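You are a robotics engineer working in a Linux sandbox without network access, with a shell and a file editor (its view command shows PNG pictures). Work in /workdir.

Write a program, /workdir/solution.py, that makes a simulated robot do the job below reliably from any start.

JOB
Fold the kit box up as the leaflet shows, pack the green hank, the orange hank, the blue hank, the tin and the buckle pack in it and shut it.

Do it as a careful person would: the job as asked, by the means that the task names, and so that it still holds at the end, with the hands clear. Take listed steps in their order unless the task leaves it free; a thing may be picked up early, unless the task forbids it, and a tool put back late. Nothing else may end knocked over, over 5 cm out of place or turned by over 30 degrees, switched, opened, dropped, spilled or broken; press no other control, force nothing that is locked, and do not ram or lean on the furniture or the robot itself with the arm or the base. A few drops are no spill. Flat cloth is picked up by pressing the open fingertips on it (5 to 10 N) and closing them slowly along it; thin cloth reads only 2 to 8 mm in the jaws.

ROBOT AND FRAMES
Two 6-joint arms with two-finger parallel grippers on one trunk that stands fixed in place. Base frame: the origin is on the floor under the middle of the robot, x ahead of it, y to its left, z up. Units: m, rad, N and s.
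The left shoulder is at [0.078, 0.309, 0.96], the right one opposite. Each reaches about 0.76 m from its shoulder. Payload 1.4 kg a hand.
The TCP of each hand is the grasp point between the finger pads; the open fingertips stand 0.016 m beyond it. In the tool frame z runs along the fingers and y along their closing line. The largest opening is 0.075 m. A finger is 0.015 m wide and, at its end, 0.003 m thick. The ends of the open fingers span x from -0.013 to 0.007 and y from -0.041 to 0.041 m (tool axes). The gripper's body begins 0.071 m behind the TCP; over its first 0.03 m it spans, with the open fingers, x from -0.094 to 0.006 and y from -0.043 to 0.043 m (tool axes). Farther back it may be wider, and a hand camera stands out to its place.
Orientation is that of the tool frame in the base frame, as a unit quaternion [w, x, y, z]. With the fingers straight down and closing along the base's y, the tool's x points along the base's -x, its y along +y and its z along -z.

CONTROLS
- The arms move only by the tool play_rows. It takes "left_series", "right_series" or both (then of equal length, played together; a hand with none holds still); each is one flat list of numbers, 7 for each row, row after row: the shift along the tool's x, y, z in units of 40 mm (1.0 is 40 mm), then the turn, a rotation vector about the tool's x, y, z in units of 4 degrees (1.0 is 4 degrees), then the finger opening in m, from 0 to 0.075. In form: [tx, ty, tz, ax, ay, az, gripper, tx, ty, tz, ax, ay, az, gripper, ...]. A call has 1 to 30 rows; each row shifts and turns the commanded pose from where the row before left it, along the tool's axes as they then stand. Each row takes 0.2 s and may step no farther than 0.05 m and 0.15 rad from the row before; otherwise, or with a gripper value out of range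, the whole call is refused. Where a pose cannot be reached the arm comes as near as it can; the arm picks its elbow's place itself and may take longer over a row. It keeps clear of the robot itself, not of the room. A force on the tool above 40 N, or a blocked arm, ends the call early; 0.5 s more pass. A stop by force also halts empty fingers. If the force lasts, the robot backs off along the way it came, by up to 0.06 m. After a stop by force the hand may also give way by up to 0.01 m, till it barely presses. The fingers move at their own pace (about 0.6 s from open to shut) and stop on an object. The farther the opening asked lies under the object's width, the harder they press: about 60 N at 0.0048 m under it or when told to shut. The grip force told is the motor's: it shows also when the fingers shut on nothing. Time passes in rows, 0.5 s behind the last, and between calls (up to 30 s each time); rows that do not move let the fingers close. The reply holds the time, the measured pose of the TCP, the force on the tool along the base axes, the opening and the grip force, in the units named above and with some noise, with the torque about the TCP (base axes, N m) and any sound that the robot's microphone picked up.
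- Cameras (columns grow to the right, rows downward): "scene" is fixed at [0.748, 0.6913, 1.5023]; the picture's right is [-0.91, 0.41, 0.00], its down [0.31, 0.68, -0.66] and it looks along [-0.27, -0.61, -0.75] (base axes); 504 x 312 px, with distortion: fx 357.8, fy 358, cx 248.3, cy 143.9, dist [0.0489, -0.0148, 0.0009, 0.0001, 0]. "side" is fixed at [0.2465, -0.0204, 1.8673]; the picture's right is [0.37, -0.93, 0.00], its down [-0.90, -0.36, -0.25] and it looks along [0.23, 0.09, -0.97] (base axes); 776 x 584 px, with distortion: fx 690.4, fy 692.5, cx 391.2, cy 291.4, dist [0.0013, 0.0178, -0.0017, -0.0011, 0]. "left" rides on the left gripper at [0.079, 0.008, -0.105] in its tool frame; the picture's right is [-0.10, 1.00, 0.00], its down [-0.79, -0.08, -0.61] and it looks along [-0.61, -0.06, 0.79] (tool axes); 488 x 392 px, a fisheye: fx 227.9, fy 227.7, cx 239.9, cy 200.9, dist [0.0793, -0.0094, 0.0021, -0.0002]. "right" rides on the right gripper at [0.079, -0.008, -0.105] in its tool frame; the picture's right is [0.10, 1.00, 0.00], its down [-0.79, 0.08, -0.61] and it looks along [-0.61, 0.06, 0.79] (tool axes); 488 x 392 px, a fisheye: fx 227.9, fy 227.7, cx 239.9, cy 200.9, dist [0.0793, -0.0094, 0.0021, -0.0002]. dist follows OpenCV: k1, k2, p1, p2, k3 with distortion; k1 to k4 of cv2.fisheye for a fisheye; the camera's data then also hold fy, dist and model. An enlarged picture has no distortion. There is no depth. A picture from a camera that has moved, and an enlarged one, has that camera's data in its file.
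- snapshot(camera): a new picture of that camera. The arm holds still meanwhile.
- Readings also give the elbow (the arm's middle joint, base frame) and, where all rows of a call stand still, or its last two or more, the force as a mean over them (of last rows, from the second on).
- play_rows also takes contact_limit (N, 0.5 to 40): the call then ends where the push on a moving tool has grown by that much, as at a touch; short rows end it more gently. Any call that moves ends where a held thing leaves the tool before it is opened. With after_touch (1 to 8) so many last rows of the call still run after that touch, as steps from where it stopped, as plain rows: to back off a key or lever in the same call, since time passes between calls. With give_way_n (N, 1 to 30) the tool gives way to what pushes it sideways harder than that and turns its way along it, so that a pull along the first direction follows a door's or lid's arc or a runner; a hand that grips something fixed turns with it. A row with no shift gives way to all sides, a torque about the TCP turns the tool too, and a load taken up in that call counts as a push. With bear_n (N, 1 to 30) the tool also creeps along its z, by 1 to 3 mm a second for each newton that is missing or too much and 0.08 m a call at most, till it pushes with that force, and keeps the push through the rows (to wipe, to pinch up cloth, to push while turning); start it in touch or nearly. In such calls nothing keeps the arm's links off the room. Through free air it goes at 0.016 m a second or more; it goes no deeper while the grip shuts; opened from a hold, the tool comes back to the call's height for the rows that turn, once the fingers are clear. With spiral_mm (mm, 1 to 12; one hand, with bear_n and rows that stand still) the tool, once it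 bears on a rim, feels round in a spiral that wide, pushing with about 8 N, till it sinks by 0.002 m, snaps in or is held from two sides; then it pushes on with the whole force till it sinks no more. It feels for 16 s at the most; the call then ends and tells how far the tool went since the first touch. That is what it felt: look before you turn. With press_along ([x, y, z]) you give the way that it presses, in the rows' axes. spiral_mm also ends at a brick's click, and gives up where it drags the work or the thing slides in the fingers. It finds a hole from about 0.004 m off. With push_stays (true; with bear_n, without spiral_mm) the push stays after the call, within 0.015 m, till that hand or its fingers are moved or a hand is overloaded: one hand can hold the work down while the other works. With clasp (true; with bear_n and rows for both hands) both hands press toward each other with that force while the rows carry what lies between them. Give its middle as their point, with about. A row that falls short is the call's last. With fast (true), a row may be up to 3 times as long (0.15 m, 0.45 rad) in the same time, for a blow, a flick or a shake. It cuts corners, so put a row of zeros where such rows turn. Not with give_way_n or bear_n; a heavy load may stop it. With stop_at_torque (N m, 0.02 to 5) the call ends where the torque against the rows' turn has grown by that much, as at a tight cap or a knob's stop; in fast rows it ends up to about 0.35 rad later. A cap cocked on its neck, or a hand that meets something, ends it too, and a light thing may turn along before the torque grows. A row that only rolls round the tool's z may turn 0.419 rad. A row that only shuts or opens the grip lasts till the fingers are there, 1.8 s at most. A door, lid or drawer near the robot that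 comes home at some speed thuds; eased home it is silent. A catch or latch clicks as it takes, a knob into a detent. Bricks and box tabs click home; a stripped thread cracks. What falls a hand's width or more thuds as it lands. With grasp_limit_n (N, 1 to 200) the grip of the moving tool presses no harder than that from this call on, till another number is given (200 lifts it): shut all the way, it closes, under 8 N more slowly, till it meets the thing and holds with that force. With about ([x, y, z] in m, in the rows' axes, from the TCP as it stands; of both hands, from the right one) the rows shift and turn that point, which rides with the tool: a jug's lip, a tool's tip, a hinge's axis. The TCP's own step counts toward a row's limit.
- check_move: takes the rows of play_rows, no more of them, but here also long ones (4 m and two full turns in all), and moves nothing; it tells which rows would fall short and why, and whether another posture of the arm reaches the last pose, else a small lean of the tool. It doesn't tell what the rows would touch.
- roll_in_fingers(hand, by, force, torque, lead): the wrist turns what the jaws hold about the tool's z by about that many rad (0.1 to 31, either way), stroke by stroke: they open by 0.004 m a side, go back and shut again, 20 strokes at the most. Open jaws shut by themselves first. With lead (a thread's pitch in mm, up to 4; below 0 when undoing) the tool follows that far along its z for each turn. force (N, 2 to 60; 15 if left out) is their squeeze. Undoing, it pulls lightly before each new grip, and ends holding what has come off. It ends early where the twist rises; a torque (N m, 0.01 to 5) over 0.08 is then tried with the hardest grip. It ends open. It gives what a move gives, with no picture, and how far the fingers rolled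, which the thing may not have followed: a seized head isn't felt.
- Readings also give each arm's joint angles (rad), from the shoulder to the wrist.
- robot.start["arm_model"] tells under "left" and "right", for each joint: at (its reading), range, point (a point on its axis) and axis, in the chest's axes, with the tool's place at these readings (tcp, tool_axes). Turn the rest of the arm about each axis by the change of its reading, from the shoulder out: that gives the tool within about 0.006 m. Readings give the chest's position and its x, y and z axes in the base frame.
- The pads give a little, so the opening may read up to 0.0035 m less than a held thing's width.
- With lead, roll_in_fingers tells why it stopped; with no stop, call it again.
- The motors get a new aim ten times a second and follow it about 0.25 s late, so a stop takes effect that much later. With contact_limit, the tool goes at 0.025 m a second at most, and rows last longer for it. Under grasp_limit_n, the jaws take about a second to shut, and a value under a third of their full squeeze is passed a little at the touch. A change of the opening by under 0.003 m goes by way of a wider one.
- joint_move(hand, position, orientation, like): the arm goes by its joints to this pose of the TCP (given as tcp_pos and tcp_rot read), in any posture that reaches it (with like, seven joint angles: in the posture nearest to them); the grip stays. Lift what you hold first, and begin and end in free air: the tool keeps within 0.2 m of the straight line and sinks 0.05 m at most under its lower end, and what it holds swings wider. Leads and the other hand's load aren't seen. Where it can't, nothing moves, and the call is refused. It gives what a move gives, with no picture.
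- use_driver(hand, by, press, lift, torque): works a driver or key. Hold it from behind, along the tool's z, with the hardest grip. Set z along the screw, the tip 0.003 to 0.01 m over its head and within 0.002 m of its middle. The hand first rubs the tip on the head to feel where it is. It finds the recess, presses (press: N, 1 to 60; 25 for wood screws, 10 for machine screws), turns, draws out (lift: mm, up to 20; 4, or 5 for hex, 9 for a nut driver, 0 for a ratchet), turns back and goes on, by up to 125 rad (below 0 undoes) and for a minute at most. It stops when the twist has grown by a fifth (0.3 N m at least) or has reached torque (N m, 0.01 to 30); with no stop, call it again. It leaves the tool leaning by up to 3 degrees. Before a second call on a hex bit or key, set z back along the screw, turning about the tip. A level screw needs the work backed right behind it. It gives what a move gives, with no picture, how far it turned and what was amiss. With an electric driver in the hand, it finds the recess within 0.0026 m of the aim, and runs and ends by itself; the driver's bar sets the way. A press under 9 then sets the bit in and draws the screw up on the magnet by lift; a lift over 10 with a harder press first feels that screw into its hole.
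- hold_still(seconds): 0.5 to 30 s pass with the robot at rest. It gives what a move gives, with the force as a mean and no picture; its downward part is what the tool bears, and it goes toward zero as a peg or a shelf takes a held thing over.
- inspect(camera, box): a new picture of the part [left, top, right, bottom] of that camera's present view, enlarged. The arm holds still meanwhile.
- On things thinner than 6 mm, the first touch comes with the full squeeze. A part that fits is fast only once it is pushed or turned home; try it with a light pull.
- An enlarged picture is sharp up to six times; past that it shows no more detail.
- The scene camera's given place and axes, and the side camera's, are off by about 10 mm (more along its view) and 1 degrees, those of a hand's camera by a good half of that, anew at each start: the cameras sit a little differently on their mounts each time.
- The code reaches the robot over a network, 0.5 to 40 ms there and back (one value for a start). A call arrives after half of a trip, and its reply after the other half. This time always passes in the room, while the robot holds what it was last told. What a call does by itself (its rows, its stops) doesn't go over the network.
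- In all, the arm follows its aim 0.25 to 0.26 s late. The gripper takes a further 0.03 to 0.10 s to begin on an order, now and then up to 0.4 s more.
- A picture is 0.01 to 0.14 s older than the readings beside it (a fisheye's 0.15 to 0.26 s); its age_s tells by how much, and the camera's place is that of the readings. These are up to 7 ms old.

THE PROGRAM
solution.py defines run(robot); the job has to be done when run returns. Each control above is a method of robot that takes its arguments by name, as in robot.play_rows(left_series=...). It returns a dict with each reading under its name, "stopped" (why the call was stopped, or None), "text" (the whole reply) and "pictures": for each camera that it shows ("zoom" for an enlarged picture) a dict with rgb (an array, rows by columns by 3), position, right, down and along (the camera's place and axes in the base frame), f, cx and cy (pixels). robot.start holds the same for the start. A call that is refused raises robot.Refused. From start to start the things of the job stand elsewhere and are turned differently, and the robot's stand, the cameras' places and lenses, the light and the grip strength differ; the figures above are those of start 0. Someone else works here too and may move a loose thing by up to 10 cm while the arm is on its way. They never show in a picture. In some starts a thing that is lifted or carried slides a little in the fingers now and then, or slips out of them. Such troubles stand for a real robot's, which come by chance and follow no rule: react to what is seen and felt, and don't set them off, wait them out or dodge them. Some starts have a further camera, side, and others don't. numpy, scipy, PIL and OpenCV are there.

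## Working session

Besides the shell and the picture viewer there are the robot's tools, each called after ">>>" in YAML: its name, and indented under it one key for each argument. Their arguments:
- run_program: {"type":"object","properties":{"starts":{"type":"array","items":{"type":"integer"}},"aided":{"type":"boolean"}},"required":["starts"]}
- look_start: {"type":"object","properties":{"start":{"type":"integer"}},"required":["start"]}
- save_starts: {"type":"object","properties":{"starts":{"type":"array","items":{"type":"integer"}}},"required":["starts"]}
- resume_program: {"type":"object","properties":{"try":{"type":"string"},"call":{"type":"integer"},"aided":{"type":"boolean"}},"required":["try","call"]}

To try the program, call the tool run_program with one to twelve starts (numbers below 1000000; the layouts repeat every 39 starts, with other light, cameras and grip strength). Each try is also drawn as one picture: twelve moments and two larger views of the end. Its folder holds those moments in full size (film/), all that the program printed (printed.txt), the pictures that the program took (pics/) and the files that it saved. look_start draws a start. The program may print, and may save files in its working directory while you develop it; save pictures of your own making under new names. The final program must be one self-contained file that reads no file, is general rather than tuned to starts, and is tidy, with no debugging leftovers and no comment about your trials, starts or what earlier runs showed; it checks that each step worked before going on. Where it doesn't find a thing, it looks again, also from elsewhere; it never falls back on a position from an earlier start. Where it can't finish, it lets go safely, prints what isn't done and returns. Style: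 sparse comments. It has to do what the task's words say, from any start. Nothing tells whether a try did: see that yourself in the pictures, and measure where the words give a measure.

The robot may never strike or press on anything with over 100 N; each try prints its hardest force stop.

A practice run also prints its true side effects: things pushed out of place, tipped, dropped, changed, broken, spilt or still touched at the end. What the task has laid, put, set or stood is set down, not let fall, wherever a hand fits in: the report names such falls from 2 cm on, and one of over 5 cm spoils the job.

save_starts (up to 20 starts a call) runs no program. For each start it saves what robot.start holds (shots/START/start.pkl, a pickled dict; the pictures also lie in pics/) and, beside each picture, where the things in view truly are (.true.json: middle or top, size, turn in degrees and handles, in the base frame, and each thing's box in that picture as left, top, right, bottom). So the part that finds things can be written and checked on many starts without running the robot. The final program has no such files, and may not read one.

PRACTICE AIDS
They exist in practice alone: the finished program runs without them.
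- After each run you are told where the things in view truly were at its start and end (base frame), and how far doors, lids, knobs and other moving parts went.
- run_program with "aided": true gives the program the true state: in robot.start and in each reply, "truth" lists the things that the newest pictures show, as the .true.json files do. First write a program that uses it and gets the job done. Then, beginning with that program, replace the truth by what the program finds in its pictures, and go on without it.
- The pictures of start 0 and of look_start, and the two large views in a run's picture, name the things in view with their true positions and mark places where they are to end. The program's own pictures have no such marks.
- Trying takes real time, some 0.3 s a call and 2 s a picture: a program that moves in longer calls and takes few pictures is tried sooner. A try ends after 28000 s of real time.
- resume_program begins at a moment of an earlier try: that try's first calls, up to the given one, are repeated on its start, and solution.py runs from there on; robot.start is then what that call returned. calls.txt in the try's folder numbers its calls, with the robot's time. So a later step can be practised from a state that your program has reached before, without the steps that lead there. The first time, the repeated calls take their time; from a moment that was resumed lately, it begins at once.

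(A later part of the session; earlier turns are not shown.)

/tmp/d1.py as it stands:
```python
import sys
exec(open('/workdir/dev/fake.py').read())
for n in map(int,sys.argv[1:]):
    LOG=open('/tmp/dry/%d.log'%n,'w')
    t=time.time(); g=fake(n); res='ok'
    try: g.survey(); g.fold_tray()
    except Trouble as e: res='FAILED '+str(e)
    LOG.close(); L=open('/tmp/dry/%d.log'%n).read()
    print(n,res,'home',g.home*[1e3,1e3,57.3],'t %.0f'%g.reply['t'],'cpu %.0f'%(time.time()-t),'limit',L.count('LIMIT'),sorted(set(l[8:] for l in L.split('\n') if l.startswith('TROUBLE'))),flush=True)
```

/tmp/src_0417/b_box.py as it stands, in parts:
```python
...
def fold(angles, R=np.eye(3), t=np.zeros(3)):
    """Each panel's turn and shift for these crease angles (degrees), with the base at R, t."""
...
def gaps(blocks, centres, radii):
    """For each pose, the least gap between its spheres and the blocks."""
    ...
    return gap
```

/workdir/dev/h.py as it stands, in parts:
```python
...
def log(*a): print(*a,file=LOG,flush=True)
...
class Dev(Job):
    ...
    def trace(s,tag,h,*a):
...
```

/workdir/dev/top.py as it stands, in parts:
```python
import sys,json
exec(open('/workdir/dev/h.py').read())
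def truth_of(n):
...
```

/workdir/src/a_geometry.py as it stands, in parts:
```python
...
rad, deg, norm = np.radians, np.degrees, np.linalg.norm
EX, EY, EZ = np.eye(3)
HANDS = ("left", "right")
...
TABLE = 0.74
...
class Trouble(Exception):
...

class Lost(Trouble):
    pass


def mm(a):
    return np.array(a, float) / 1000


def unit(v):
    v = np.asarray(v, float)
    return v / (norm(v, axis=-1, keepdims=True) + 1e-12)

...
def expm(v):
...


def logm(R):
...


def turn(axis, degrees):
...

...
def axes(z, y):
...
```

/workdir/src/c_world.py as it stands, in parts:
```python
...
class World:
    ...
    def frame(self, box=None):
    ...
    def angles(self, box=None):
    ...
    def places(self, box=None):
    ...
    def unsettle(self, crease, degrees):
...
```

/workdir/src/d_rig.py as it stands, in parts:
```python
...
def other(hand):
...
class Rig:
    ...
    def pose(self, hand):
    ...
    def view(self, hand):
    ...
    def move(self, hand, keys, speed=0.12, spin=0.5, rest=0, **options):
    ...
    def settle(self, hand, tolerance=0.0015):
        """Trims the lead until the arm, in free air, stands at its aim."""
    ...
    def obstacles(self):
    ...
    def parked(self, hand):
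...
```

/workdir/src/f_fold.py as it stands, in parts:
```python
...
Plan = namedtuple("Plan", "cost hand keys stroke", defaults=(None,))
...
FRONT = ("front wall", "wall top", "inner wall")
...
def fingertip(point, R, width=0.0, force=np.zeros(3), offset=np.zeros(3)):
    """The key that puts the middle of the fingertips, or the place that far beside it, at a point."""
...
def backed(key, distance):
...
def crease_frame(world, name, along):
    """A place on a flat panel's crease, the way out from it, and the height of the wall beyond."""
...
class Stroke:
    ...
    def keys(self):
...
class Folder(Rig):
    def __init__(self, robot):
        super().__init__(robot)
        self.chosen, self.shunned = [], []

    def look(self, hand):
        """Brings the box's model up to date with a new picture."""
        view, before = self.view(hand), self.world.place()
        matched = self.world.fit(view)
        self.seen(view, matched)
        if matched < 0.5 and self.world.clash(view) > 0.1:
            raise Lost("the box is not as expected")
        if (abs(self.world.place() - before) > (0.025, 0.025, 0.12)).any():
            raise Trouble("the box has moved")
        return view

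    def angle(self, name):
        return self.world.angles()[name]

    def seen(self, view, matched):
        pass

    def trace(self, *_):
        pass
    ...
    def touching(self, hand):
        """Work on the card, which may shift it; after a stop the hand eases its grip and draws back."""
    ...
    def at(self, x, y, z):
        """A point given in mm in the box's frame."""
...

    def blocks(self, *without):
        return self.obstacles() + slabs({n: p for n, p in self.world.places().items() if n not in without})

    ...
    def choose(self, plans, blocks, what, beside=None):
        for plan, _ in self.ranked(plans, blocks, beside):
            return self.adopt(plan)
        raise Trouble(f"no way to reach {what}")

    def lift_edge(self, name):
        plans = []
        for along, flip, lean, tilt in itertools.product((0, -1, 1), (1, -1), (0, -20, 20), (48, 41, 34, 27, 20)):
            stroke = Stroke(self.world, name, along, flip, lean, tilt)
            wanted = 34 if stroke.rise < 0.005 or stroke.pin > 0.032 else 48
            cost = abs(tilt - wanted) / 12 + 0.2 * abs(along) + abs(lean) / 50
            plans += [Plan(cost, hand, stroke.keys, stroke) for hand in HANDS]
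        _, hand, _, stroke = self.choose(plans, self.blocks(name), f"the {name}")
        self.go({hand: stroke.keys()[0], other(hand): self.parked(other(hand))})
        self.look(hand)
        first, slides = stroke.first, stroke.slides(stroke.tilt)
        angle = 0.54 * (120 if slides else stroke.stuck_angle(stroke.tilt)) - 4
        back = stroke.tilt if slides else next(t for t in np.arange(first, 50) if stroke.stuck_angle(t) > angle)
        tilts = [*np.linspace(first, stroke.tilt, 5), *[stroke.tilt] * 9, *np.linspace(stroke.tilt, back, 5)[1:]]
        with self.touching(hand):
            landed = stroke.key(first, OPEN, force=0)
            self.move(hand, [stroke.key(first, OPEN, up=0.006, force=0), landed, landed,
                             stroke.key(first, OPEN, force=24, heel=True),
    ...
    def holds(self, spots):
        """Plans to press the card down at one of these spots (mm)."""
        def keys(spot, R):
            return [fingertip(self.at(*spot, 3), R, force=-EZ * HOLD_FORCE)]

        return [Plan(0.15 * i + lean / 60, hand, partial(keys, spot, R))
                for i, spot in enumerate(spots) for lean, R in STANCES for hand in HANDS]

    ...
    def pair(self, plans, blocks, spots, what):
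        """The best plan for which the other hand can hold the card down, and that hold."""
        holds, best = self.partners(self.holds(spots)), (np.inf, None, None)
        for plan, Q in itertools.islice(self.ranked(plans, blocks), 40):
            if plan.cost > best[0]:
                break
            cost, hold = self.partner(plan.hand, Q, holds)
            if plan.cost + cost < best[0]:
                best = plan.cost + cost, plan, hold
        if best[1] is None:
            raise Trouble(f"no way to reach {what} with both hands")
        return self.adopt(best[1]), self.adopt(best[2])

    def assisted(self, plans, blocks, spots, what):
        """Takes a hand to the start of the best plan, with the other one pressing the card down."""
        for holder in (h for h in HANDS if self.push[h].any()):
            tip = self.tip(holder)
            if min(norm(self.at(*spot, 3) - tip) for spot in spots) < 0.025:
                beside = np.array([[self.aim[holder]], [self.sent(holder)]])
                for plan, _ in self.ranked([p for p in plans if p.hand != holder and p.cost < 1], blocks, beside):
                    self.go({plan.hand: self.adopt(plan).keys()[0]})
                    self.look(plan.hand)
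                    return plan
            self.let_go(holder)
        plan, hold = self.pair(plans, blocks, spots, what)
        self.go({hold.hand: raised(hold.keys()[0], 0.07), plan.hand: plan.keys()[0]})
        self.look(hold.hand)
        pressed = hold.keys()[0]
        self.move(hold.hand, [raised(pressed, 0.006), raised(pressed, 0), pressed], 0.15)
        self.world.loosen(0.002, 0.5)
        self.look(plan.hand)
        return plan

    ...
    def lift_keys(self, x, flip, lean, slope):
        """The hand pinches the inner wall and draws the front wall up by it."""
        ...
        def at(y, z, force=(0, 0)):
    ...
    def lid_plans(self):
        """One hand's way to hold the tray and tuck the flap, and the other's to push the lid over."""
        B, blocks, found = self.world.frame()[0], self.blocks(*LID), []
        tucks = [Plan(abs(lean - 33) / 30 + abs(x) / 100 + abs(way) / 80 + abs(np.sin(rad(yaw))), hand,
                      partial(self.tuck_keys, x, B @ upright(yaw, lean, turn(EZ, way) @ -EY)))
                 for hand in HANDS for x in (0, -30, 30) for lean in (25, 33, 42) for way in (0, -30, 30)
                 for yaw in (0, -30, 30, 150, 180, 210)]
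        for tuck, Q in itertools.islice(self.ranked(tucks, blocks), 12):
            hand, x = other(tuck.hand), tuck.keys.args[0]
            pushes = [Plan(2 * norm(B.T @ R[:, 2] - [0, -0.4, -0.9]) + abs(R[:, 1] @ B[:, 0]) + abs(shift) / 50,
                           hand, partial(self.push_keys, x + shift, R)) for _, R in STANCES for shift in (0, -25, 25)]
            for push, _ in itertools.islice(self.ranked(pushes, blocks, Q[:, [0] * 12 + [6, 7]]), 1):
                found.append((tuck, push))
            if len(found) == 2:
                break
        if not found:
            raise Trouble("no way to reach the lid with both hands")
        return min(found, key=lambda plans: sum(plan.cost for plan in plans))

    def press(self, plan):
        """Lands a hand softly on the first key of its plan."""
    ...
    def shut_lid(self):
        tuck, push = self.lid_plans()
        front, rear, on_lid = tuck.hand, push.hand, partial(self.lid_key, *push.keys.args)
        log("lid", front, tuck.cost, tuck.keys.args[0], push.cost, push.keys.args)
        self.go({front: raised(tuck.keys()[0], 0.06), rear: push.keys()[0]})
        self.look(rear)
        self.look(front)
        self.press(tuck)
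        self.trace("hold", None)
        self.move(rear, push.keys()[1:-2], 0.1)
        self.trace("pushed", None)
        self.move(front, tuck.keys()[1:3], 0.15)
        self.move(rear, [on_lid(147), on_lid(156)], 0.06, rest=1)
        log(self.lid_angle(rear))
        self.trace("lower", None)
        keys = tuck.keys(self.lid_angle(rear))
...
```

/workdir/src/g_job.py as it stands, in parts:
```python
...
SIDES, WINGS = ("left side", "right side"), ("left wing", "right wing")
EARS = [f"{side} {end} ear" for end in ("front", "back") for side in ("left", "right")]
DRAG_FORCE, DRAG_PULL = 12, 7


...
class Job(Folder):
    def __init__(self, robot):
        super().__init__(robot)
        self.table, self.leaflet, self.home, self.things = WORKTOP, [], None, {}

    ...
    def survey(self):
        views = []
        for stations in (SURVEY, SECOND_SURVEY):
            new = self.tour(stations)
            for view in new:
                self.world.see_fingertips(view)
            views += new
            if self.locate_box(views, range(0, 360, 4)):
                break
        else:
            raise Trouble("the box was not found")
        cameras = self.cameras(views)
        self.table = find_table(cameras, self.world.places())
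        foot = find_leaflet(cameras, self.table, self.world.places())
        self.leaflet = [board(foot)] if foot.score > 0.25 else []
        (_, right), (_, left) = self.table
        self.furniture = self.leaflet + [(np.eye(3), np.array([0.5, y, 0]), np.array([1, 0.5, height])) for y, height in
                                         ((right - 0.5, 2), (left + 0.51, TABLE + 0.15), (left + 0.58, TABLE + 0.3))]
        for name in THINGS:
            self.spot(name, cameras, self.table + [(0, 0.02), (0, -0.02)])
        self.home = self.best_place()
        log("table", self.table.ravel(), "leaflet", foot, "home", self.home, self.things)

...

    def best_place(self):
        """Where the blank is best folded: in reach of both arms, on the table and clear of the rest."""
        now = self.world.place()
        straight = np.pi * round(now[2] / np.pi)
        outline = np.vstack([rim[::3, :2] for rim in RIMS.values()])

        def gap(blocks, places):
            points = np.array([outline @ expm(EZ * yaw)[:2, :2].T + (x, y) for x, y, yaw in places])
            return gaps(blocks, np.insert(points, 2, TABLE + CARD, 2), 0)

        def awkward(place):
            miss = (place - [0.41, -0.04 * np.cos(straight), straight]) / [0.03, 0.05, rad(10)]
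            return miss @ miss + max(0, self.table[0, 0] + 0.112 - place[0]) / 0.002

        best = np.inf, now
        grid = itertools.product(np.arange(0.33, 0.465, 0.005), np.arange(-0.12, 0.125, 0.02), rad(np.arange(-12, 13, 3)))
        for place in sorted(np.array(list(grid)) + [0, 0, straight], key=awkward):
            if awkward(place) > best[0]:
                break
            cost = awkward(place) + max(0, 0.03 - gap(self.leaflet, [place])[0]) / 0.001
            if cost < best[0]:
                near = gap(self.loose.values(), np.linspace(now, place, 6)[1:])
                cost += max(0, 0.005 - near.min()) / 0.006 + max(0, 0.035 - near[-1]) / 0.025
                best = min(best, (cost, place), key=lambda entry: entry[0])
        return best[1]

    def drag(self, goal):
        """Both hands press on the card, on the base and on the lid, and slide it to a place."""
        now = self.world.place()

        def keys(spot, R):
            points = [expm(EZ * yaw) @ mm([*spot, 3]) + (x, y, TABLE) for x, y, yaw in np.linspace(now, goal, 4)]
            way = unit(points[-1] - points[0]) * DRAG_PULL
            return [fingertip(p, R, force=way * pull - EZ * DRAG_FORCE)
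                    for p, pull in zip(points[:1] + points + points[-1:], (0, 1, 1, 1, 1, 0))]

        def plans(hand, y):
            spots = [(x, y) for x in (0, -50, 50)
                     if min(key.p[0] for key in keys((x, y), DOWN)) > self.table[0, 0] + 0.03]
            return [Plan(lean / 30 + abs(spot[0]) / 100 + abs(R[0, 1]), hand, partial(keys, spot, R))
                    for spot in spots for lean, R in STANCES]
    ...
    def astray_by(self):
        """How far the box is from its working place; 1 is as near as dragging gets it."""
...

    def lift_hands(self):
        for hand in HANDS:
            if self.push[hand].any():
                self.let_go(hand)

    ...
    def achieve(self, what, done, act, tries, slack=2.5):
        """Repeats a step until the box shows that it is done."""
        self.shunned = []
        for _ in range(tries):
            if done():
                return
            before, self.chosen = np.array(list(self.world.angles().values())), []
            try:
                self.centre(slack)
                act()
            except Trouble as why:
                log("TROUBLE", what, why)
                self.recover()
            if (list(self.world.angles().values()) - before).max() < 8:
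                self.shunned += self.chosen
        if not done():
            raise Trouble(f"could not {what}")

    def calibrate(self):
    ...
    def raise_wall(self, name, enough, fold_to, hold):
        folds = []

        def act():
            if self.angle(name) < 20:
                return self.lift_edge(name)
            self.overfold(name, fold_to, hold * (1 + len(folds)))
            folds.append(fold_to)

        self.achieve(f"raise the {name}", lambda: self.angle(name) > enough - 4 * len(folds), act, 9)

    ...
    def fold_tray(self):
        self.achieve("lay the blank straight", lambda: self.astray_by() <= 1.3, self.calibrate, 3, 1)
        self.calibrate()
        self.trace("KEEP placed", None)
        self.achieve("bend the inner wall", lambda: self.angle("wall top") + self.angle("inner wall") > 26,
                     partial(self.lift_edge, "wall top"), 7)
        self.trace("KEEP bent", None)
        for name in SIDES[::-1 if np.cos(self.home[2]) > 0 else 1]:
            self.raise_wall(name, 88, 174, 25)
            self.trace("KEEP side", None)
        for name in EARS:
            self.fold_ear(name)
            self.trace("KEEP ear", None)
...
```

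```bash
cd /workdir
python3 - <<'E'
import re
def sub(path,a,b,n=1):
    s=open(path).read(); assert s.count(a)>=1,(path,a); open(path,'w').write(s.replace(a,b) if n==0 else s.replace(a,b,n))
sub('src/a_geometry.py','''class Lost(Trouble):
    pass
''','''class Lost(Trouble):
    pass


class Moved(Trouble):
    pass


class OutOfReach(Trouble):
    pass
''')
f='src/f_fold.py'
sub(f,'''        view, before = self.view(hand), self.world.place()
''','''        view = self.view(hand)
''')
sub(f,'''        if (abs(self.world.place() - before) > (0.025, 0.025, 0.12)).any():
            raise Trouble("the box has moved")
        return view
''','''        return view

    def check(self, hand):
        """A last look before a plan is carried out."""
        before = self.world.place()
        self.look(hand)
        if (abs(self.world.place() - before) > (0.025, 0.025, 0.12)).any():
            raise Moved("the box has moved")
''')
sub(f,'''raise Trouble(f"no way to reach {what}")''','''raise OutOfReach(f"no way to reach {what}")''')
sub(f,'''raise Trouble(f"no way to reach {what} with both hands")''','''raise OutOfReach(f"no way to reach {what} with both hands")''')
sub(f,'''raise Trouble("no way to reach the lid with both hands")''','''raise OutOfReach("no way to reach the lid with both hands")''')
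sub(f,'''other(hand): self.parked(other(hand))})
        self.look(hand)''','''other(hand): self.parked(other(hand))})
        self.check(hand)''')
sub(f,'''                    self.look(plan.hand)
                    return plan''','''                    self.check(plan.hand)
                    return plan''')
sub(f,'''        self.look(hold.hand)
        pressed''','''        self.check(hold.hand)
        pressed''')
sub(f,'''        self.look(plan.hand)
        return plan''','''        self.check(plan.hand)
        return plan''')
sub(f,'''        self.look(rear)
        self.look(front)
        self.press(tuck)''','''        self.check(rear)
        self.check(front)
        self.press(tuck)''')
sub(f,'''        self.chosen, self.shunned = [], []
''','''        self.table, self.chosen, self.shunned = WORKTOP, [], []
''')
sub(f,'''    def blocks(self, *without):''','''    def borne(self, point):
        return point[0] > self.table[0, 0] + 0.012

    def blocks(self, *without):''')
sub(f,'''            plans += [Plan(cost, hand, stroke.keys, stroke) for hand in HANDS]
''','''            crease, out, _ = crease_frame(self.world, name, along)
            if self.borne(crease - out * stroke.pin):
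                plans += [Plan(cost, hand, stroke.keys, stroke) for hand in HANDS]
''')
sub(f,'''                for i, spot in enumerate(spots) for lean, R in STANCES for hand in HANDS]''',
'''                for i, spot in enumerate(spots) if self.borne(self.at(*spot, 0))
                for lean, R in STANCES for hand in HANDS]''')
g='src/g_job.py'
s=open(g).read()
a=s.index('    def best_place(self):'); b=s.index('    def lift_hands(self):')
s=s[:a]+'''    def best_place(self):
        """Where the box is best worked on: in reach of both arms, on the table and clear of the rest."""
        now = self.world.place()
        straight = np.pi * round(now[2] / np.pi)
        outline = np.vstack([RINGS[name] @ R.T + t for name, (R, t) in fold(self.world.angles()).items()])
        inset, margin = (0.08, 0.012) if self.tight else (0.112, 0.03)

        def gap(blocks, places):
            return gaps(blocks, np.array([outline @ expm(EZ * yaw).T + (x, y, TABLE) for x, y, yaw in places]), 0)

        def awkward(place):
            miss = (place - [0.41, -0.04 * np.cos(straight), straight]) / [0.03, 0.05, rad(10)]
            return miss @ miss + max(0, self.table[0, 0] + inset - place[0]) / 0.002

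        best = np.inf, now
        grid = itertools.product(np.arange(0.33, 0.465, 0.005), np.arange(-0.12, 0.125, 0.02), rad(np.arange(-12, 13, 3)))
        for place in sorted(np.array(list(grid)) + [0, 0, straight], key=awkward):
            if awkward(place) > best[0]:
                break
            cost = awkward(place) + max(0, margin - gap(self.leaflet, [place])[0]) / 0.001
            if cost < best[0]:
                near = gap(self.loose.values(), np.linspace(now, place, 6)[1:])
                cost += max(0, 0.005 - near.min()) / 0.006 + max(0, 0.035 - near[-1]) / 0.025
                best = min(best, (cost, place), key=lambda entry: entry[0])
        return best[1]

    def handles(self):
        """The ways to pinch a standing wall, each with its cost."""
        def side(name, y, flip, lean):
            (R, t), s = self.world.places()[name], np.sign(PANELS[name].pivot[0])
            tool = self.world.frame()[0] @ turn(EX, lean) @ axes(-EZ, flip * EX)
            return fingertip(R @ mm([s * 133, y, 1.5]) + t, tool, 0.04)

        def inner(x, flip, lean, slope):
            return self.lift_keys(x, flip, lean, slope)[1]

        found = [(abs(y) / 100 + abs(lean) / 40, partial(side, name, y, flip, lean))
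                 for name in SIDES if self.angle(name) > 65
                 for y in (0, -35, 35) for flip in (1, -1) for lean in (0, -20, 20)]
        if self.angle("front wall") < 15 and self.angle("wall top") + self.angle("inner wall") > 22:
            found += [(0.5 + abs(x) / 100 + abs(lean) / 40 + slope / 100, partial(inner, x, flip, lean, slope))
                      for x in (0, -45, 45) for flip in (1, -1) for lean in (0, -15, 15, -28, 28) for slope in (52, 64)]
        return found

    def slide_keys(self, handle, goal):
        (R, t), grip, keys = self.world.frame(), handle(), []
        for place in np.linspace(self.world.place(), goal, 4):
            B, b = self.world.frame(place)
            keys.append(Key(B @ R.T @ (grip.p - t) + b, B @ R.T @ grip.R, 0.0))
        last = keys[-1]._replace(width=grip.width)
        return [backed(grip, 0.055), grip, *keys, last, backed(last, 0.055)]

    def slide(self):
        """Pinches a standing wall and slides the box by it to its working place."""
        now = self.world.place()
        plans = [Plan(cost + 4 * (1 - share), hand, partial(self.slide_keys, handle, now + share * (self.home - now)))
                 for cost, handle in self.handles() for hand in HANDS for share in (1, 0.5)]
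        plan = self.choose(plans, self.obstacles(), "a wall to move the box by")
        hand = plan.hand
        log("slide", hand, plan.cost, plan.keys.args[0].args, plan.keys.args[1])
        self.go({hand: plan.keys()[0], other(hand): self.parked(other(hand))})
        self.check(hand)
        keys, (R, t) = plan.keys(), self.world.frame()
        with self.touching(hand):
            self.move(hand, keys[1:3], 0.08, rest=4, grasp_limit_n=40)
            p, A = self.pose(hand)
            self.move(hand, keys[3:6], 0.08, 0.3, rest=1)
            self.settle(hand, 0.004)
            self.trace("slid", hand)
            q, B = self.pose(hand)
            spin = logm(B @ A.T)[2]
            self.world.put([*(q + expm(EZ * spin) @ (t - p))[:2], self.world.place()[2] + spin], 0.008, 3)
            self.move(hand, [keys[6], *keys[6:]], 0.1, rest=2)
        for name in (*FRONT[1:], *SIDES):
            self.world.unsettle(name, 4 if self.angle(name) > 3 else 0)
        self.look(hand)
        self.trace("placed", hand)

    def off_place(self):
        """How far the box is from its working place; 1 is near enough."""
        return (abs(self.world.place() - self.home) / (0.009, 0.025, rad(4))).max()

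    def centre(self, slack):
        if self.off_place() > slack and self.handles():
            self.lift_hands()
            for _ in range(3):
                self.slide()
                if self.off_place() <= 1:
                    break

'''+s[b:]
s=s.replace('''        self.table, self.leaflet, self.home, self.things = WORKTOP, [], None, {}''','''        self.leaflet, self.home, self.tight, self.things = [], None, False, {}''')
s=s.replace('DRAG_FORCE, DRAG_PULL = 12, 7\n','')
s=s.replace('''                self.centre(slack)
                act()
            except Trouble as why:''','''                self.centre(slack)
                act()
            except Moved:
                continue
            except OutOfReach as why:
                log("TROUBLE", what, why)
                self.tight, slack = self.tight != (self.off_place() <= 1), 1
                self.home = self.best_place()
            except Trouble as why:''')
s=s.replace('''        self.achieve("lay the blank straight", lambda: self.astray_by() <= 1.3, self.calibrate, 3, 1)
        self.calibrate()
        self.trace("KEEP placed", None)
''','''        self.calibrate()
        self.trace("KEEP placed", None)
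''')
s=s.replace('''partial(self.lift_edge, "wall top"), 7)''','''partial(self.lift_edge, "wall top"), 7, np.inf)''')
s=s.replace('''            self.raise_wall(name, 88, 174, 25)''','''            self.raise_wall(name, 88, 174, 25)''')
s=s.replace('''lambda: self.angle(name) > enough - 4 * len(folds), act, 9)''','''lambda: self.angle(name) > enough - 4 * len(folds), act, 9, 1.7)''')
open(g,'w').write(s)
sub('dev/h.py','''LOG=open(''','''import types; sys.modules['job']=types.ModuleType('job'); Place.__module__='job'; sys.modules['job'].Place=Place
LOG=open(''')
sub(g,'''log("table", self.table.ravel(), "leaflet", foot, "home", self.home, self.things)''','''log("table", self.table.ravel(), "leaflet", foot.xy, foot.yaw, "home", self.home, [(n[:4], round(float(p.score), 2), *p.xy.round(3).tolist()) for n, p in self.things.items()])''')
E
export OMP_NUM_THREADS=1 OPENBLAS_NUM_THREADS=1
(timeout 570 python3 /tmp/d1.py $(seq 0 2 38) > /tmp/o1 2>&1 &  timeout 570 python3 /tmp/d1.py $(seq 1 2 38) > /tmp/o2 2>&1; wait); cat /tmp/o1 /tmp/o2 | sort -n | cut -c1-260; grep -H "slide" /tmp/dry/*.log | cut -c10-100
```

```text
0 ok home [410. -40.   0.] t 204 cpu 12 limit 0 []
1 ok home [415. -20.   3.] t 203 cpu 12 limit 0 []
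2 ok home [420. -40.   0.] t 206 cpu 12 limit 0 []
3 ok home [410. -60.   0.] t 209 cpu 12 limit 0 []
4 ok home [415.   0.   3.] t 202 cpu 10 limit 0 []
5 ok home [410. -20.   0.] t 201 cpu 10 limit 0 []
6 ok home [370.     40.    168.012] t 202 cpu 11 limit 0 []
7 ok home [420. -40.   3.] t 208 cpu 11 limit 0 []
8 ok home [405. -40.   6.] t 203 cpu 11 limit 0 []
9 ok home [410. -40.   0.] t 205 cpu 13 limit 0 []
10 ok home [410. -40.   0.] t 208 cpu 11 limit 0 []
11 ok home [415.   0.   0.] t 206 cpu 12 limit 0 []
12 ok home [405. -40.   6.] t 204 cpu 12 limit 0 []
13 ok home [ 400.      60.    -183.013] t 216 cpu 12 limit 0 []
14 ok home [410. -20.   0.] t 201 cpu 10 limit 0 []
15 ok home [410. -60.  -3.] t 205 cpu 11 limit 0 []
16 ok home [410. -40.   0.] t 205 cpu 12 limit 0 []
17 ok home [410. -80.   3.] t 206 cpu 11 limit 0 []
18 ok home [410. -80.   3.] t 207 cpu 10 limit 0 []
19 ok home [415. -40.  -6.] t 204 cpu 9 limit 0 []
20 ok home [425.  20.  -3.] t 206 cpu 11 limit 0 []
21 ok home [415. -40.   0.] t 204 cpu 11 limit 0 []
22 ok home [410. -80.   3.] t 206 cpu 11 limit 0 []
23 ok home [415. -60.  -3.] t 210 cpu 12 limit 0 []
24 ok home [410. -40.   3.] t 211 cpu 12 limit 0 []
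25 ok home [405. -40.   3.] t 203 cpu 13 limit 0 []
26 ok home [400. -20.  -6.] t 204 cpu 12 limit 0 []
27 ok home [410. -20.   0.] t 200 cpu 11 limit 0 []
28 ok home [410. -60.   0.] t 210 cpu 11 limit 0 []
29 ok home [415.   0.   0.] t 203 cpu 11 limit 0 []
30 ok home [415. -60.  -3.] t 209 cpu 11 limit 0 []
31 ok home [405. -40.   0.] t 209 cpu 12 limit 0 []
32 ok home [ 455.      40.    -177.013] t 224 cpu 10 limit 0 ['raise the left side no way to reach the left side', 'raise the right side no way to reach the right side']
33 ok home [410. -40.   0.] t 205 cpu 11 limit 0 []
34 ok home [400. -60.   0.] t 215 cpu 11 limit 0 []
35 ok home [405.  20.   0.] t 204 cpu 13 limit 0 []
36 ok home [415.     80.    186.014] t 202 cpu 10 limit 0 []
37 ok home [390.      0.      9.001] t 223 cpu 14 limit 0 ['fold the right front ear in no way to reach the right front ear with both hands', 'raise the left side no way to reach the left side']
38 ok home [410. -40.   0.] t 204 cpu 11 limit 0 []
0.log:slide right 1.218353271077583 (0, 1, 0, 52) [ 0.41 -0.04  0.  ]
1.log:slide right 1.9184912957468128 (0, 1, -28, 52) [ 0.415 -0.02   0.052]
11.log:slide right 1.1950937924591272 (0, 1, 0, 52) [0.415 0.    0.   ]
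12.log:slide right 1.5872160124921972 (0, 1, -15, 52) [ 0.405 -0.04   0.105]
13.log:slide left 1.1996187200005821 (0, -1, 0, 52) [ 0.4    0.06  -3.194]
14.log:slide right 1.5850697011590773 (0, 1, -15, 52) [ 0.41 -0.02  0.  ]
15.log:slide right 1.1989320754618404 (0, 1, 0, 52) [ 0.41  -0.06  -0.052]
16.log:slide right 1.5812256120223724 (0, 1, -15, 52) [ 0.41 -0.04  0.  ]
17.log:slide right 1.186229295010159 (0, 1, 0, 52) [ 0.41  -0.08   0.052]
18.log:slide right 1.2330640871471001 (0, 1, 0, 52) [ 0.41  -0.08   0.052]
19.log:slide right 1.1615214630778052 (0, 1, 0, 52) [ 0.415 -0.04  -0.105]
2.log:slide right 1.23335195044949 (0, 1, 0, 52) [ 0.42 -0.04  0.  ]
20.log:slide right 1.5829740640560832 (0, 1, -15, 52) [ 0.425  0.02  -0.052]
21.log:slide right 1.231984289538132 (0, 1, 0, 52) [ 0.415 -0.04   0.   ]
22.log:slide right 1.2790711234696015 (0, 1, 0, 64) [ 0.41  -0.08   0.052]
23.log:slide right 1.2613917933637162 (0, 1, 0, 64) [ 0.415 -0.06  -0.052]
24.log:slide right 3.9773454495037135 (0, 1, 28, 64) [ 0.357 -0.048 -0.157]
24.log:slide right 1.1693357942256657 (0, 1, 0, 52) [ 0.41  -0.04   0.052]
25.log:slide right 1.8528520209665729 (0, 1, -15, 64) [ 0.405 -0.04   0.052]
26.log:slide right 1.1987073175206344 (0, 1, 0, 52) [ 0.4   -0.02  -0.105]
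27.log:slide right 1.2934382929747852 (0, 1, 0, 64) [ 0.41 -0.02  0.  ]
28.log:slide right 1.5875064276905309 (0, 1, -15, 52) [ 0.41 -0.06  0.  ]
29.log:slide right 1.2255959941556727 (0, 1, 0, 52) [0.415 0.    0.   ]
3.log:slide right 1.2209771590701322 (0, 1, 0, 52) [ 0.41 -0.06  0.  ]
30.log:slide right 1.6511073764563928 (0, 1, 15, 64) [ 0.415 -0.06  -0.052]
31.log:slide right 1.1957729859269004 (0, 1, 0, 52) [ 0.405 -0.04   0.   ]
32.log:slide left 1.2220287501881248 (0, -1, 0, 52) [ 0.455  0.02  -3.299]
32.log:slide left 1.179549277679583 (0, -1, 0, 64) [ 0.42   0.04  -3.142]
32.log:slide left 1.3090306824359403 (0, -1, 0, 52) [ 0.455  0.04  -3.089]
33.log:slide right 1.235190841972322 (0, 1, 0, 52) [ 0.41 -0.04  0.  ]
34.log:slide right 1.2496031088421369 (0, 1, 0, 52) [ 0.4  -0.06  0.  ]
35.log:slide right 1.2041738752078874 (0, 1, 0, 52) [0.405 0.02  0.   ]
36.log:slide left 1.9836728736703 (0, -1, 28, 64) [0.415 0.08  3.246]
37.log:slide right 1.6145642004205385 (0, 1, 15, 64) [0.35  0.    0.052]
37.log:slide left 0.5280923641728048 ('right side', 0, 1, -20) [0.405 0.    0.105]
37.log:slide left 0.17423151884545304 ('left side', 0, 1, 0) [0.39  0.    0.157]
38.log:slide right 1.231668470933001 (0, 1, 0, 52) [ 0.41 -0.04  0.  ]
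4.log:slide right 1.6643347895775509 (0, 1, -15, 64) [0.415 0.    0.052]
5.log:slide right 1.9159948626800396 (0, 1, -28, 52) [ 0.41 -0.02  0.  ]
6.log:slide left 1.1981956050198677 (0, -1, 0, 52) [0.37  0.04  2.932]
7.log:slide right 1.5884343037103694 (0, 1, -15, 52) [ 0.42  -0.04   0.052]
8.log:slide right 1.2877053687148672 (0, 1, 0, 64) [ 0.405 -0.04   0.105]
9.log:slide right 1.232022806796532 (0, 1, 0, 52) [ 0.41 -0.04  0.  ]
```

>>> run_program:
  starts: [10,1,24,36]
  aided: true

```text
start 10: the program ran to its end; ended at 327 s after 176 calls; force stops 2, the hardest at 40 N; side effects: kit is still touched; picture: runs/078_start10/film.png
truly, at the start (base frame, m): kit box middle [0.41, -0.068, 0.741], turned 4.0 degrees; green hank middle [0.61, -0.254, 0.75], turned 169.0 degrees; kit box inside top [0.41, -0.066, 0.743], turned 4.0 degrees; orange hank middle [0.394, -0.451, 0.75], turned 175.0 degrees; blue hank middle [0.473, 0.386, 0.75], turned 14.0 degrees; tin middle [0.353, -0.39, 0.749], turned 160.0 degrees; buckle pack middle [0.289, 0.377, 0.749], turned -29.0 degrees; cord end fuser plug middle [0.28, 0.553, 0.83], turned 180.0 degrees; kit box left front ear middle [0.29, -0.185, 0.741], turned to -0.0 degrees (shut 90.0, open 0.0); kit box inner wall middle [0.422, -0.235, 0.741], turned to -0.0 degrees (shut 90.0, open 0.0); kit box wall top middle [0.42, -0.206, 0.741], turned to -0.0 degrees (shut 90.0, open 0.0); top right parts cabinet drawer middle [0.495, 0.665, 0.904], slid to 0.0 (shut 0.0, open 0.125); kit box front wall middle [0.418, -0.176, 0.741], turned to -0.0 degrees (shut 90.0, open 0.0); middle right parts cabinet drawer middle [0.495, 0.665, 0.84], slid to 0.0 (shut 0.0, open 0.125); kit box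 left side middle [0.282, -0.078, 0.741], turned to 0.0 degrees (shut 90.0, open 0.0); cord end fuser cord middle [0.279, 0.641, 0.76]
truly, at the end (base frame, m): kit box middle [0.431, -0.038, 0.741], turned 0.0 degrees; green hank middle [0.61, -0.254, 0.75], turned 169.0 degrees; kit box inside top [0.431, -0.036, 0.743], turned 0.0 degrees; orange hank middle [0.394, -0.451, 0.75], turned 175.0 degrees; blue hank middle [0.473, 0.386, 0.75], turned 14.0 degrees; tin middle [0.353, -0.39, 0.749], turned 160.0 degrees; buckle pack middle [0.289, 0.377, 0.749], turned -29.0 degrees; kit box back wall middle [0.432, 0.071, 0.741], turned to 0.1 degrees (shut 90.0, open 0.0); kit box inner wall middle [0.43, -0.177, 0.801], turned to 27.8 degrees (shut 90.0, open 0.0); kit box right back ear middle [0.509, 0.036, 0.772], turned to 97.6 degrees (shut 90.0, open 0.0); kit box left back ear middle [0.353, 0.037, 0.773], turned to 97.9 degrees (shut 90.0, open 0.0); kit box wall top middle [0.43, -0.165, 0.774], turned to 5.9 degrees (shut 90.0, open 0.0); kit box right side middle [0.537, -0.038, 0.768], turned to 80.8 degrees (shut 90.0, open 0.0); kit box left side middle [0.324, -0.037, 0.768], turned to 79.0 degrees (shut 90.0, open 0.0); kit box front wall middle [0.431, -0.141, 0.757], turned to 35.0 degrees (shut 90.0, open 0.0); kit box right front ear middle [0.508, -0.112, 0.772], turned to 97.9 degrees (shut 90.0, open 0.0)
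truly, parts that move: kit box left front ear turns from 90 (shut) to 0 (open) degrees: -0 at the start, -45.2 to 172 on the way, 97.1 at the end; kit box inner wall turns from 90 (shut) to 0 (open) degrees: -0 at the start, -0 to 41 on the way, 27.8 at the end; kit box wall top turns from 90 (shut) to 0 (open) degrees: -0 at the start, -0 to 10.2 on the way, 5.9 at the end; top right parts cabinet drawer slides from 0 (shut) to 125 (open) mm: 0 at the start, 0 to 0 on the way, 0 at the end; kit box front wall turns from 90 (shut) to 0 (open) degrees: -0 at the start, -1.7 to 73 on the way, 35 at the end; middle right parts cabinet drawer slides from 0 (shut) to 125 (open) mm: 0 at the start, 0 to 0 on the way, 0 at the end; kit box left side turns from 90 (shut) to 0 (open) degrees: 0 at the start, 0 to 152.9 on the way, 79 at the end; kit box lid flap turns from 90 (shut) to 0 (open) degrees: 0 at the start, 0 to 0.3 on the way, 0.3 at the end

start 1: the program ran to its end; ended at 338 s after 175 calls; force stops 1, the hardest at 40 N; side effects: kit is still touched; picture: runs/078_start1/film.png
truly, at the start (base frame, m): kit box middle [0.514, 0.044, 0.741], turned 19.0 degrees; green hank middle [0.577, -0.301, 0.75], turned -21.0 degrees; kit box inside top [0.514, 0.045, 0.743], turned 19.0 degrees; orange hank middle [0.432, -0.267, 0.75], turned 51.0 degrees; blue hank middle [0.351, 0.372, 0.75], turned -178.0 degrees; tin middle [0.638, -0.233, 0.749], turned -93.0 degrees; buckle pack middle [0.565, 0.406, 0.749], turned -170.0 degrees; kit box left lid wing middle [0.332, 0.207, 0.741], turned to 0.0 degrees (shut 90.0, open 0.0); kit box left back ear middle [0.358, 0.103, 0.741], turned to 0.0 degrees (shut 90.0, open 0.0); kit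 box left front ear middle [0.429, -0.1, 0.741], turned to -0.0 degrees (shut 90.0, open 0.0); kit box left side middle [0.393, 0.001, 0.741], turned to 0.0 degrees (shut 90.0, open 0.0); kit box lid middle [0.444, 0.243, 0.741], turned to 0.0 degrees (shut 90.0, open 0.0); kit box back wall middle [0.478, 0.146, 0.741], turned to -0.0 degrees (shut 90.0, open 0.0); kit box lid flap middle [0.411, 0.336, 0.741], turned to 0.0 degrees (shut 90.0, open 0.0); kit box front wall middle [0.55, -0.058, 0.741], turned to -0.0 degrees (shut 90.0, open 0.0); kit box wall top middle [0.56, -0.087, 0.741], turned to -0.0 degrees (shut 90.0, open 0.0)
truly, at the end (base frame, m): kit box middle [0.427, 0.005, 0.741], turned 5.0 degrees; green hank middle [0.577, -0.301, 0.75], turned -21.0 degrees; kit box inside top [0.426, 0.006, 0.743], turned 5.0 degrees; orange hank middle [0.432, -0.267, 0.75], turned 51.0 degrees; blue hank middle [0.349, 0.376, 0.75], turned -172.0 degrees; tin middle [0.638, -0.233, 0.749], turned -93.0 degrees; buckle pack middle [0.565, 0.406, 0.749], turned -170.0 degrees; kit box left side middle [0.328, -0.005, 0.768], turned to 95.6 degrees (shut 90.0, open 0.0); kit box inner wall middle [0.44, -0.135, 0.799], turned to 29.3 degrees (shut 90.0, open 0.0); kit box back wall middle [0.416, 0.113, 0.741], turned to 0.1 degrees (shut 90.0, open 0.0); kit box left back ear middle [0.292, 0.075, 0.771], turned to -81.4 degrees (shut 90.0, open 0.0); kit box wall top middle [0.439, -0.123, 0.773], turned to 6.6 degrees (shut 90.0, open 0.0); kit box front wall middle [0.436, -0.099, 0.756], turned to 33.2 degrees (shut 90.0, open 0.0); kit box right back ear middle [0.496, 0.086, 0.772], turned to 97.0 degrees (shut 90.0, open 0.0); kit box right front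 ear middle [0.51, -0.062, 0.773], turned to 97.9 degrees (shut 90.0, open 0.0); kit box left front ear middle [0.307, -0.09, 0.771], turned to -81.1 degrees (shut 90.0, open 0.0)
truly, parts that move: kit box left lid wing turns from 90 (shut) to 0 (open) degrees: 0 at the start, 0 to 0.2 on the way, 0.2 at the end; kit box left back ear turns from 90 (shut) to 0 (open) degrees: 0 at the start, -140 to 0.2 on the way, -81.4 at the end; kit box left front ear turns from 90 (shut) to 0 (open) degrees: -0 at the start, -140 to 0.2 on the way, -81.1 at the end; kit box left side turns from 90 (shut) to 0 (open) degrees: 0 at the start, 0 to 160.7 on the way, 95.6 at the end; kit box lid turns from 90 (shut) to 0 (open) degrees: 0 at the start, -0.2 to 0.8 on the way, 0.4 at the end; kit box back wall turns from 90 (shut) to 0 (open) degrees: -0 at the start, -1.1 to 0.2 on the way, 0.1 at the end; kit box lid flap turns from 90 (shut) to 0 (open) degrees: 0 at the start, 0 to 0 on the way, 0 at the end; kit box front wall turns from 90 (shut) to 0 (open) degrees: -0 at the start, -1.9 to 69.5 on the way, 33.2 at the end

start 24: the program ran to its end; ended at 335 s after 182 calls; force stops 1, the hardest at 40 N; side effects: kit is still touched; picture: runs/078_start24/film.png
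truly, at the start (base frame, m): kit box middle [0.303, -0.057, 0.741], turned -21.0 degrees; green hank middle [0.255, -0.397, 0.75], turned -1.0 degrees; kit box inside top [0.304, -0.055, 0.743], turned -21.0 degrees; orange hank middle [0.346, -0.339, 0.75], turned 85.0 degrees; blue hank middle [0.271, 0.329, 0.75], turned -105.0 degrees; tin middle [0.428, -0.459, 0.749], turned -76.0 degrees; buckle pack middle [0.53, 0.323, 0.749], turned 40.0 degrees; kit box left back ear middle [0.223, 0.09, 0.741], turned to 0.0 degrees (shut 90.0, open 0.0); kit box back wall middle [0.343, 0.044, 0.741], turned to -0.0 degrees (shut 90.0, open 0.0); kit box left side middle [0.184, -0.01, 0.741], turned to 0.0 degrees (shut 90.0, open 0.0); kit box inner wall middle [0.242, -0.213, 0.741], turned to -0.0 degrees (shut 90.0, open 0.0); kit box wall top middle [0.253, -0.185, 0.741], turned to -0.0 degrees (shut 90.0, open 0.0); kit box right front ear middle [0.383, -0.204, 0.741], turned to -0.0 degrees (shut 90.0, open 0.0); kit box front wall middle [0.264, -0.157, 0.741], turned to -0.0 degrees (shut 90.0, open 0.0); kit box left lid wing middle [0.272, 0.186, 0.741], turned to 0.0 degrees (shut 90.0, open 0.0); kit box lid middle [0.381, 0.14, 0.741], turned to 0.0 degrees (shut 90.0, open 0.0)
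truly, at the end (base frame, m): kit box middle [0.403, -0.051, 0.741], turned 1.0 degrees; green hank middle [0.255, -0.397, 0.75], turned -1.0 degrees; kit box inside top [0.403, -0.049, 0.743], turned 1.0 degrees; orange hank middle [0.346, -0.339, 0.75], turned 85.0 degrees; blue hank middle [0.271, 0.329, 0.75], turned -105.0 degrees; tin middle [0.428, -0.459, 0.749], turned -76.0 degrees; buckle pack middle [0.53, 0.323, 0.749], turned 40.0 degrees; kit box back wall middle [0.401, 0.057, 0.741], turned to 0.1 degrees (shut 90.0, open 0.0); kit box inner wall middle [0.405, -0.19, 0.802], turned to 24.7 degrees (shut 90.0, open 0.0); kit box left back ear middle [0.326, 0.022, 0.771], turned to 97.8 degrees (shut 90.0, open 0.0); kit box right back ear middle [0.477, 0.024, 0.771], turned to 98.3 degrees (shut 90.0, open 0.0); kit box wall top middle [0.405, -0.178, 0.775], turned to 5.6 degrees (shut 90.0, open 0.0); kit box left side middle [0.298, -0.053, 0.768], turned to 83.9 degrees (shut 90.0, open 0.0); kit box right side middle [0.507, -0.049, 0.768], turned to 84.0 degrees (shut 90.0, open 0.0); kit box front wall middle [0.404, -0.154, 0.757], turned to 36.5 degrees (shut 90.0, open 0.0); kit box left front ear middle [0.329, -0.127, 0.771], turned to 96.3 degrees (shut 90.0, open 0.0)
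truly, parts that move: kit box left back ear turns from 90 (shut) to 0 (open) degrees: 0 at the start, -33.3 to 172 on the way, 97.8 at the end; kit box back wall turns from 90 (shut) to 0 (open) degrees: -0 at the start, -0.2 to 0.3 on the way, 0.1 at the end; kit box left side turns from 90 (shut) to 0 (open) degrees: 0 at the start, 0 to 148.3 on the way, 83.9 at the end; kit box inner wall turns from 90 (shut) to 0 (open) degrees: -0 at the start, -0 to 37.5 on the way, 24.7 at the end; kit box wall top turns from 90 (shut) to 0 (open) degrees: -0 at the start, -0 to 10.3 on the way, 5.6 at the end; kit box right front ear turns from 90 (shut) to 0 (open) degrees: -0 at the start, -22.6 to 172 on the way, 97.2 at the end; kit box front wall turns from 90 (shut) to 0 (open) degrees: -0 at the start, -1.1 to 75.4 on the way, 36.5 at the end; kit box left lid wing turns from 90 (shut) to 0 (open) degrees: 0 at the start, 0 to 0.1 on the way, 0.1 at the end

start 36: the program ran to its end; ended at 329 s after 174 calls; force stops 2, the hardest at 40 N; side effects: kit is still touched; picture: runs/078_start36/film.png
truly, at the start (base frame, m): kit box middle [0.485, 0.112, 0.741], turned 144.0 degrees; green hank middle [0.313, -0.373, 0.75], turned 164.0 degrees; kit box inside top [0.484, 0.111, 0.743], turned 144.0 degrees; orange hank middle [0.327, -0.281, 0.75], turned -55.0 degrees; blue hank middle [0.352, 0.331, 0.75], turned -174.0 degrees; tin middle [0.512, -0.319, 0.749], turned 2.0 degrees; buckle pack middle [0.499, 0.42, 0.749], turned -85.0 degrees; kit box lid flap middle [0.302, -0.138, 0.741], turned to 0.0 degrees (shut 90.0, open 0.0); kit box right back ear middle [0.318, 0.101, 0.741], turned to 0.0 degrees (shut 90.0, open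 0.0); kit box right side middle [0.381, 0.188, 0.741], turned to 0.0 degrees (shut 90.0, open 0.0); kit box lid middle [0.36, -0.058, 0.741], turned to 0.0 degrees (shut 90.0, open 0.0); kit box right lid wing middle [0.263, 0.008, 0.741], turned to 0.0 degrees (shut 90.0, open 0.0); kit box left lid wing middle [0.453, -0.13, 0.741], turned to 0.0 degrees (shut 90.0, open 0.0); kit box right front ear middle [0.445, 0.275, 0.741], turned to -0.0 degrees (shut 90.0, open 0.0); kit box back wall middle [0.421, 0.025, 0.741], turned to -0.0 degrees (shut 90.0, open 0.0); kit box left back ear middle [0.524, -0.05, 0.741], turned to 0.0 degrees (shut 90.0, open 0.0)
truly, at the end (base frame, m): kit box middle [0.431, 0.069, 0.741], turned -172.0 degrees; green hank middle [0.313, -0.373, 0.75], turned 164.0 degrees; kit box inside top [0.432, 0.067, 0.743], turned -172.0 degrees; orange hank middle [0.327, -0.283, 0.75], turned -55.0 degrees; blue hank middle [0.352, 0.331, 0.75], turned -174.0 degrees; tin middle [0.512, -0.319, 0.749], turned 2.0 degrees; buckle pack middle [0.499, 0.42, 0.749], turned -85.0 degrees; kit box inner wall middle [0.413, 0.21, 0.796], turned to 31.0 degrees (shut 90.0, open 0.0); kit box back wall middle [0.446, -0.039, 0.741], turned to 0.1 degrees (shut 90.0, open 0.0); kit box wall top middle [0.414, 0.198, 0.77], turned to 7.9 degrees (shut 90.0, open 0.0); kit box right side middle [0.324, 0.054, 0.767], turned to 74.2 degrees (shut 90.0, open 0.0); kit box left back ear middle [0.527, -0.014, 0.773], turned to 56.4 degrees (shut 90.0, open 0.0); kit box left side middle [0.538, 0.083, 0.767], turned to 76.1 degrees (shut 90.0, open 0.0); kit box front wall middle [0.418, 0.172, 0.755], turned to 29.9 degrees (shut 90.0, open 0.0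); kit box left front ear middle [0.501, 0.153, 0.774], turned to 97.4 degrees (shut 90.0, open 0.0); kit box right front ear middle [0.336, 0.149, 0.774], turned to 60.7 degrees (shut 90.0, open 0.0)
truly, parts that move: kit box lid flap turns from 90 (shut) to 0 (open) degrees: 0 at the start, 0 to 0 on the way, 0 at the end; kit box right back ear turns from 90 (shut) to 0 (open) degrees: 0 at the start, -56.8 to 0.4 on the way, -16.5 at the end; kit box right side turns from 90 (shut) to 0 (open) degrees: 0 at the start, 0 to 156.4 on the way, 74.2 at the end; kit box lid turns from 90 (shut) to 0 (open) degrees: 0 at the start, -0.2 to 0.4 on the way, 0 at the end; kit box right lid wing turns from 90 (shut) to 0 (open) degrees: 0 at the start, 0 to 0.2 on the way, 0.1 at the end; kit box left lid wing turns from 90 (shut) to 0 (open) degrees: 0 at the start, 0 to 0.1 on the way, 0.1 at the end; kit box right front ear turns from 90 (shut) to 0 (open) degrees: -0 at the start, -56.6 to 81.7 on the way, 60.7 at the end; kit box back wall turns from 90 (shut) to 0 (open) degrees: -0 at the start, -0.4 to 0.2 on the way, 0.1 at the end
```

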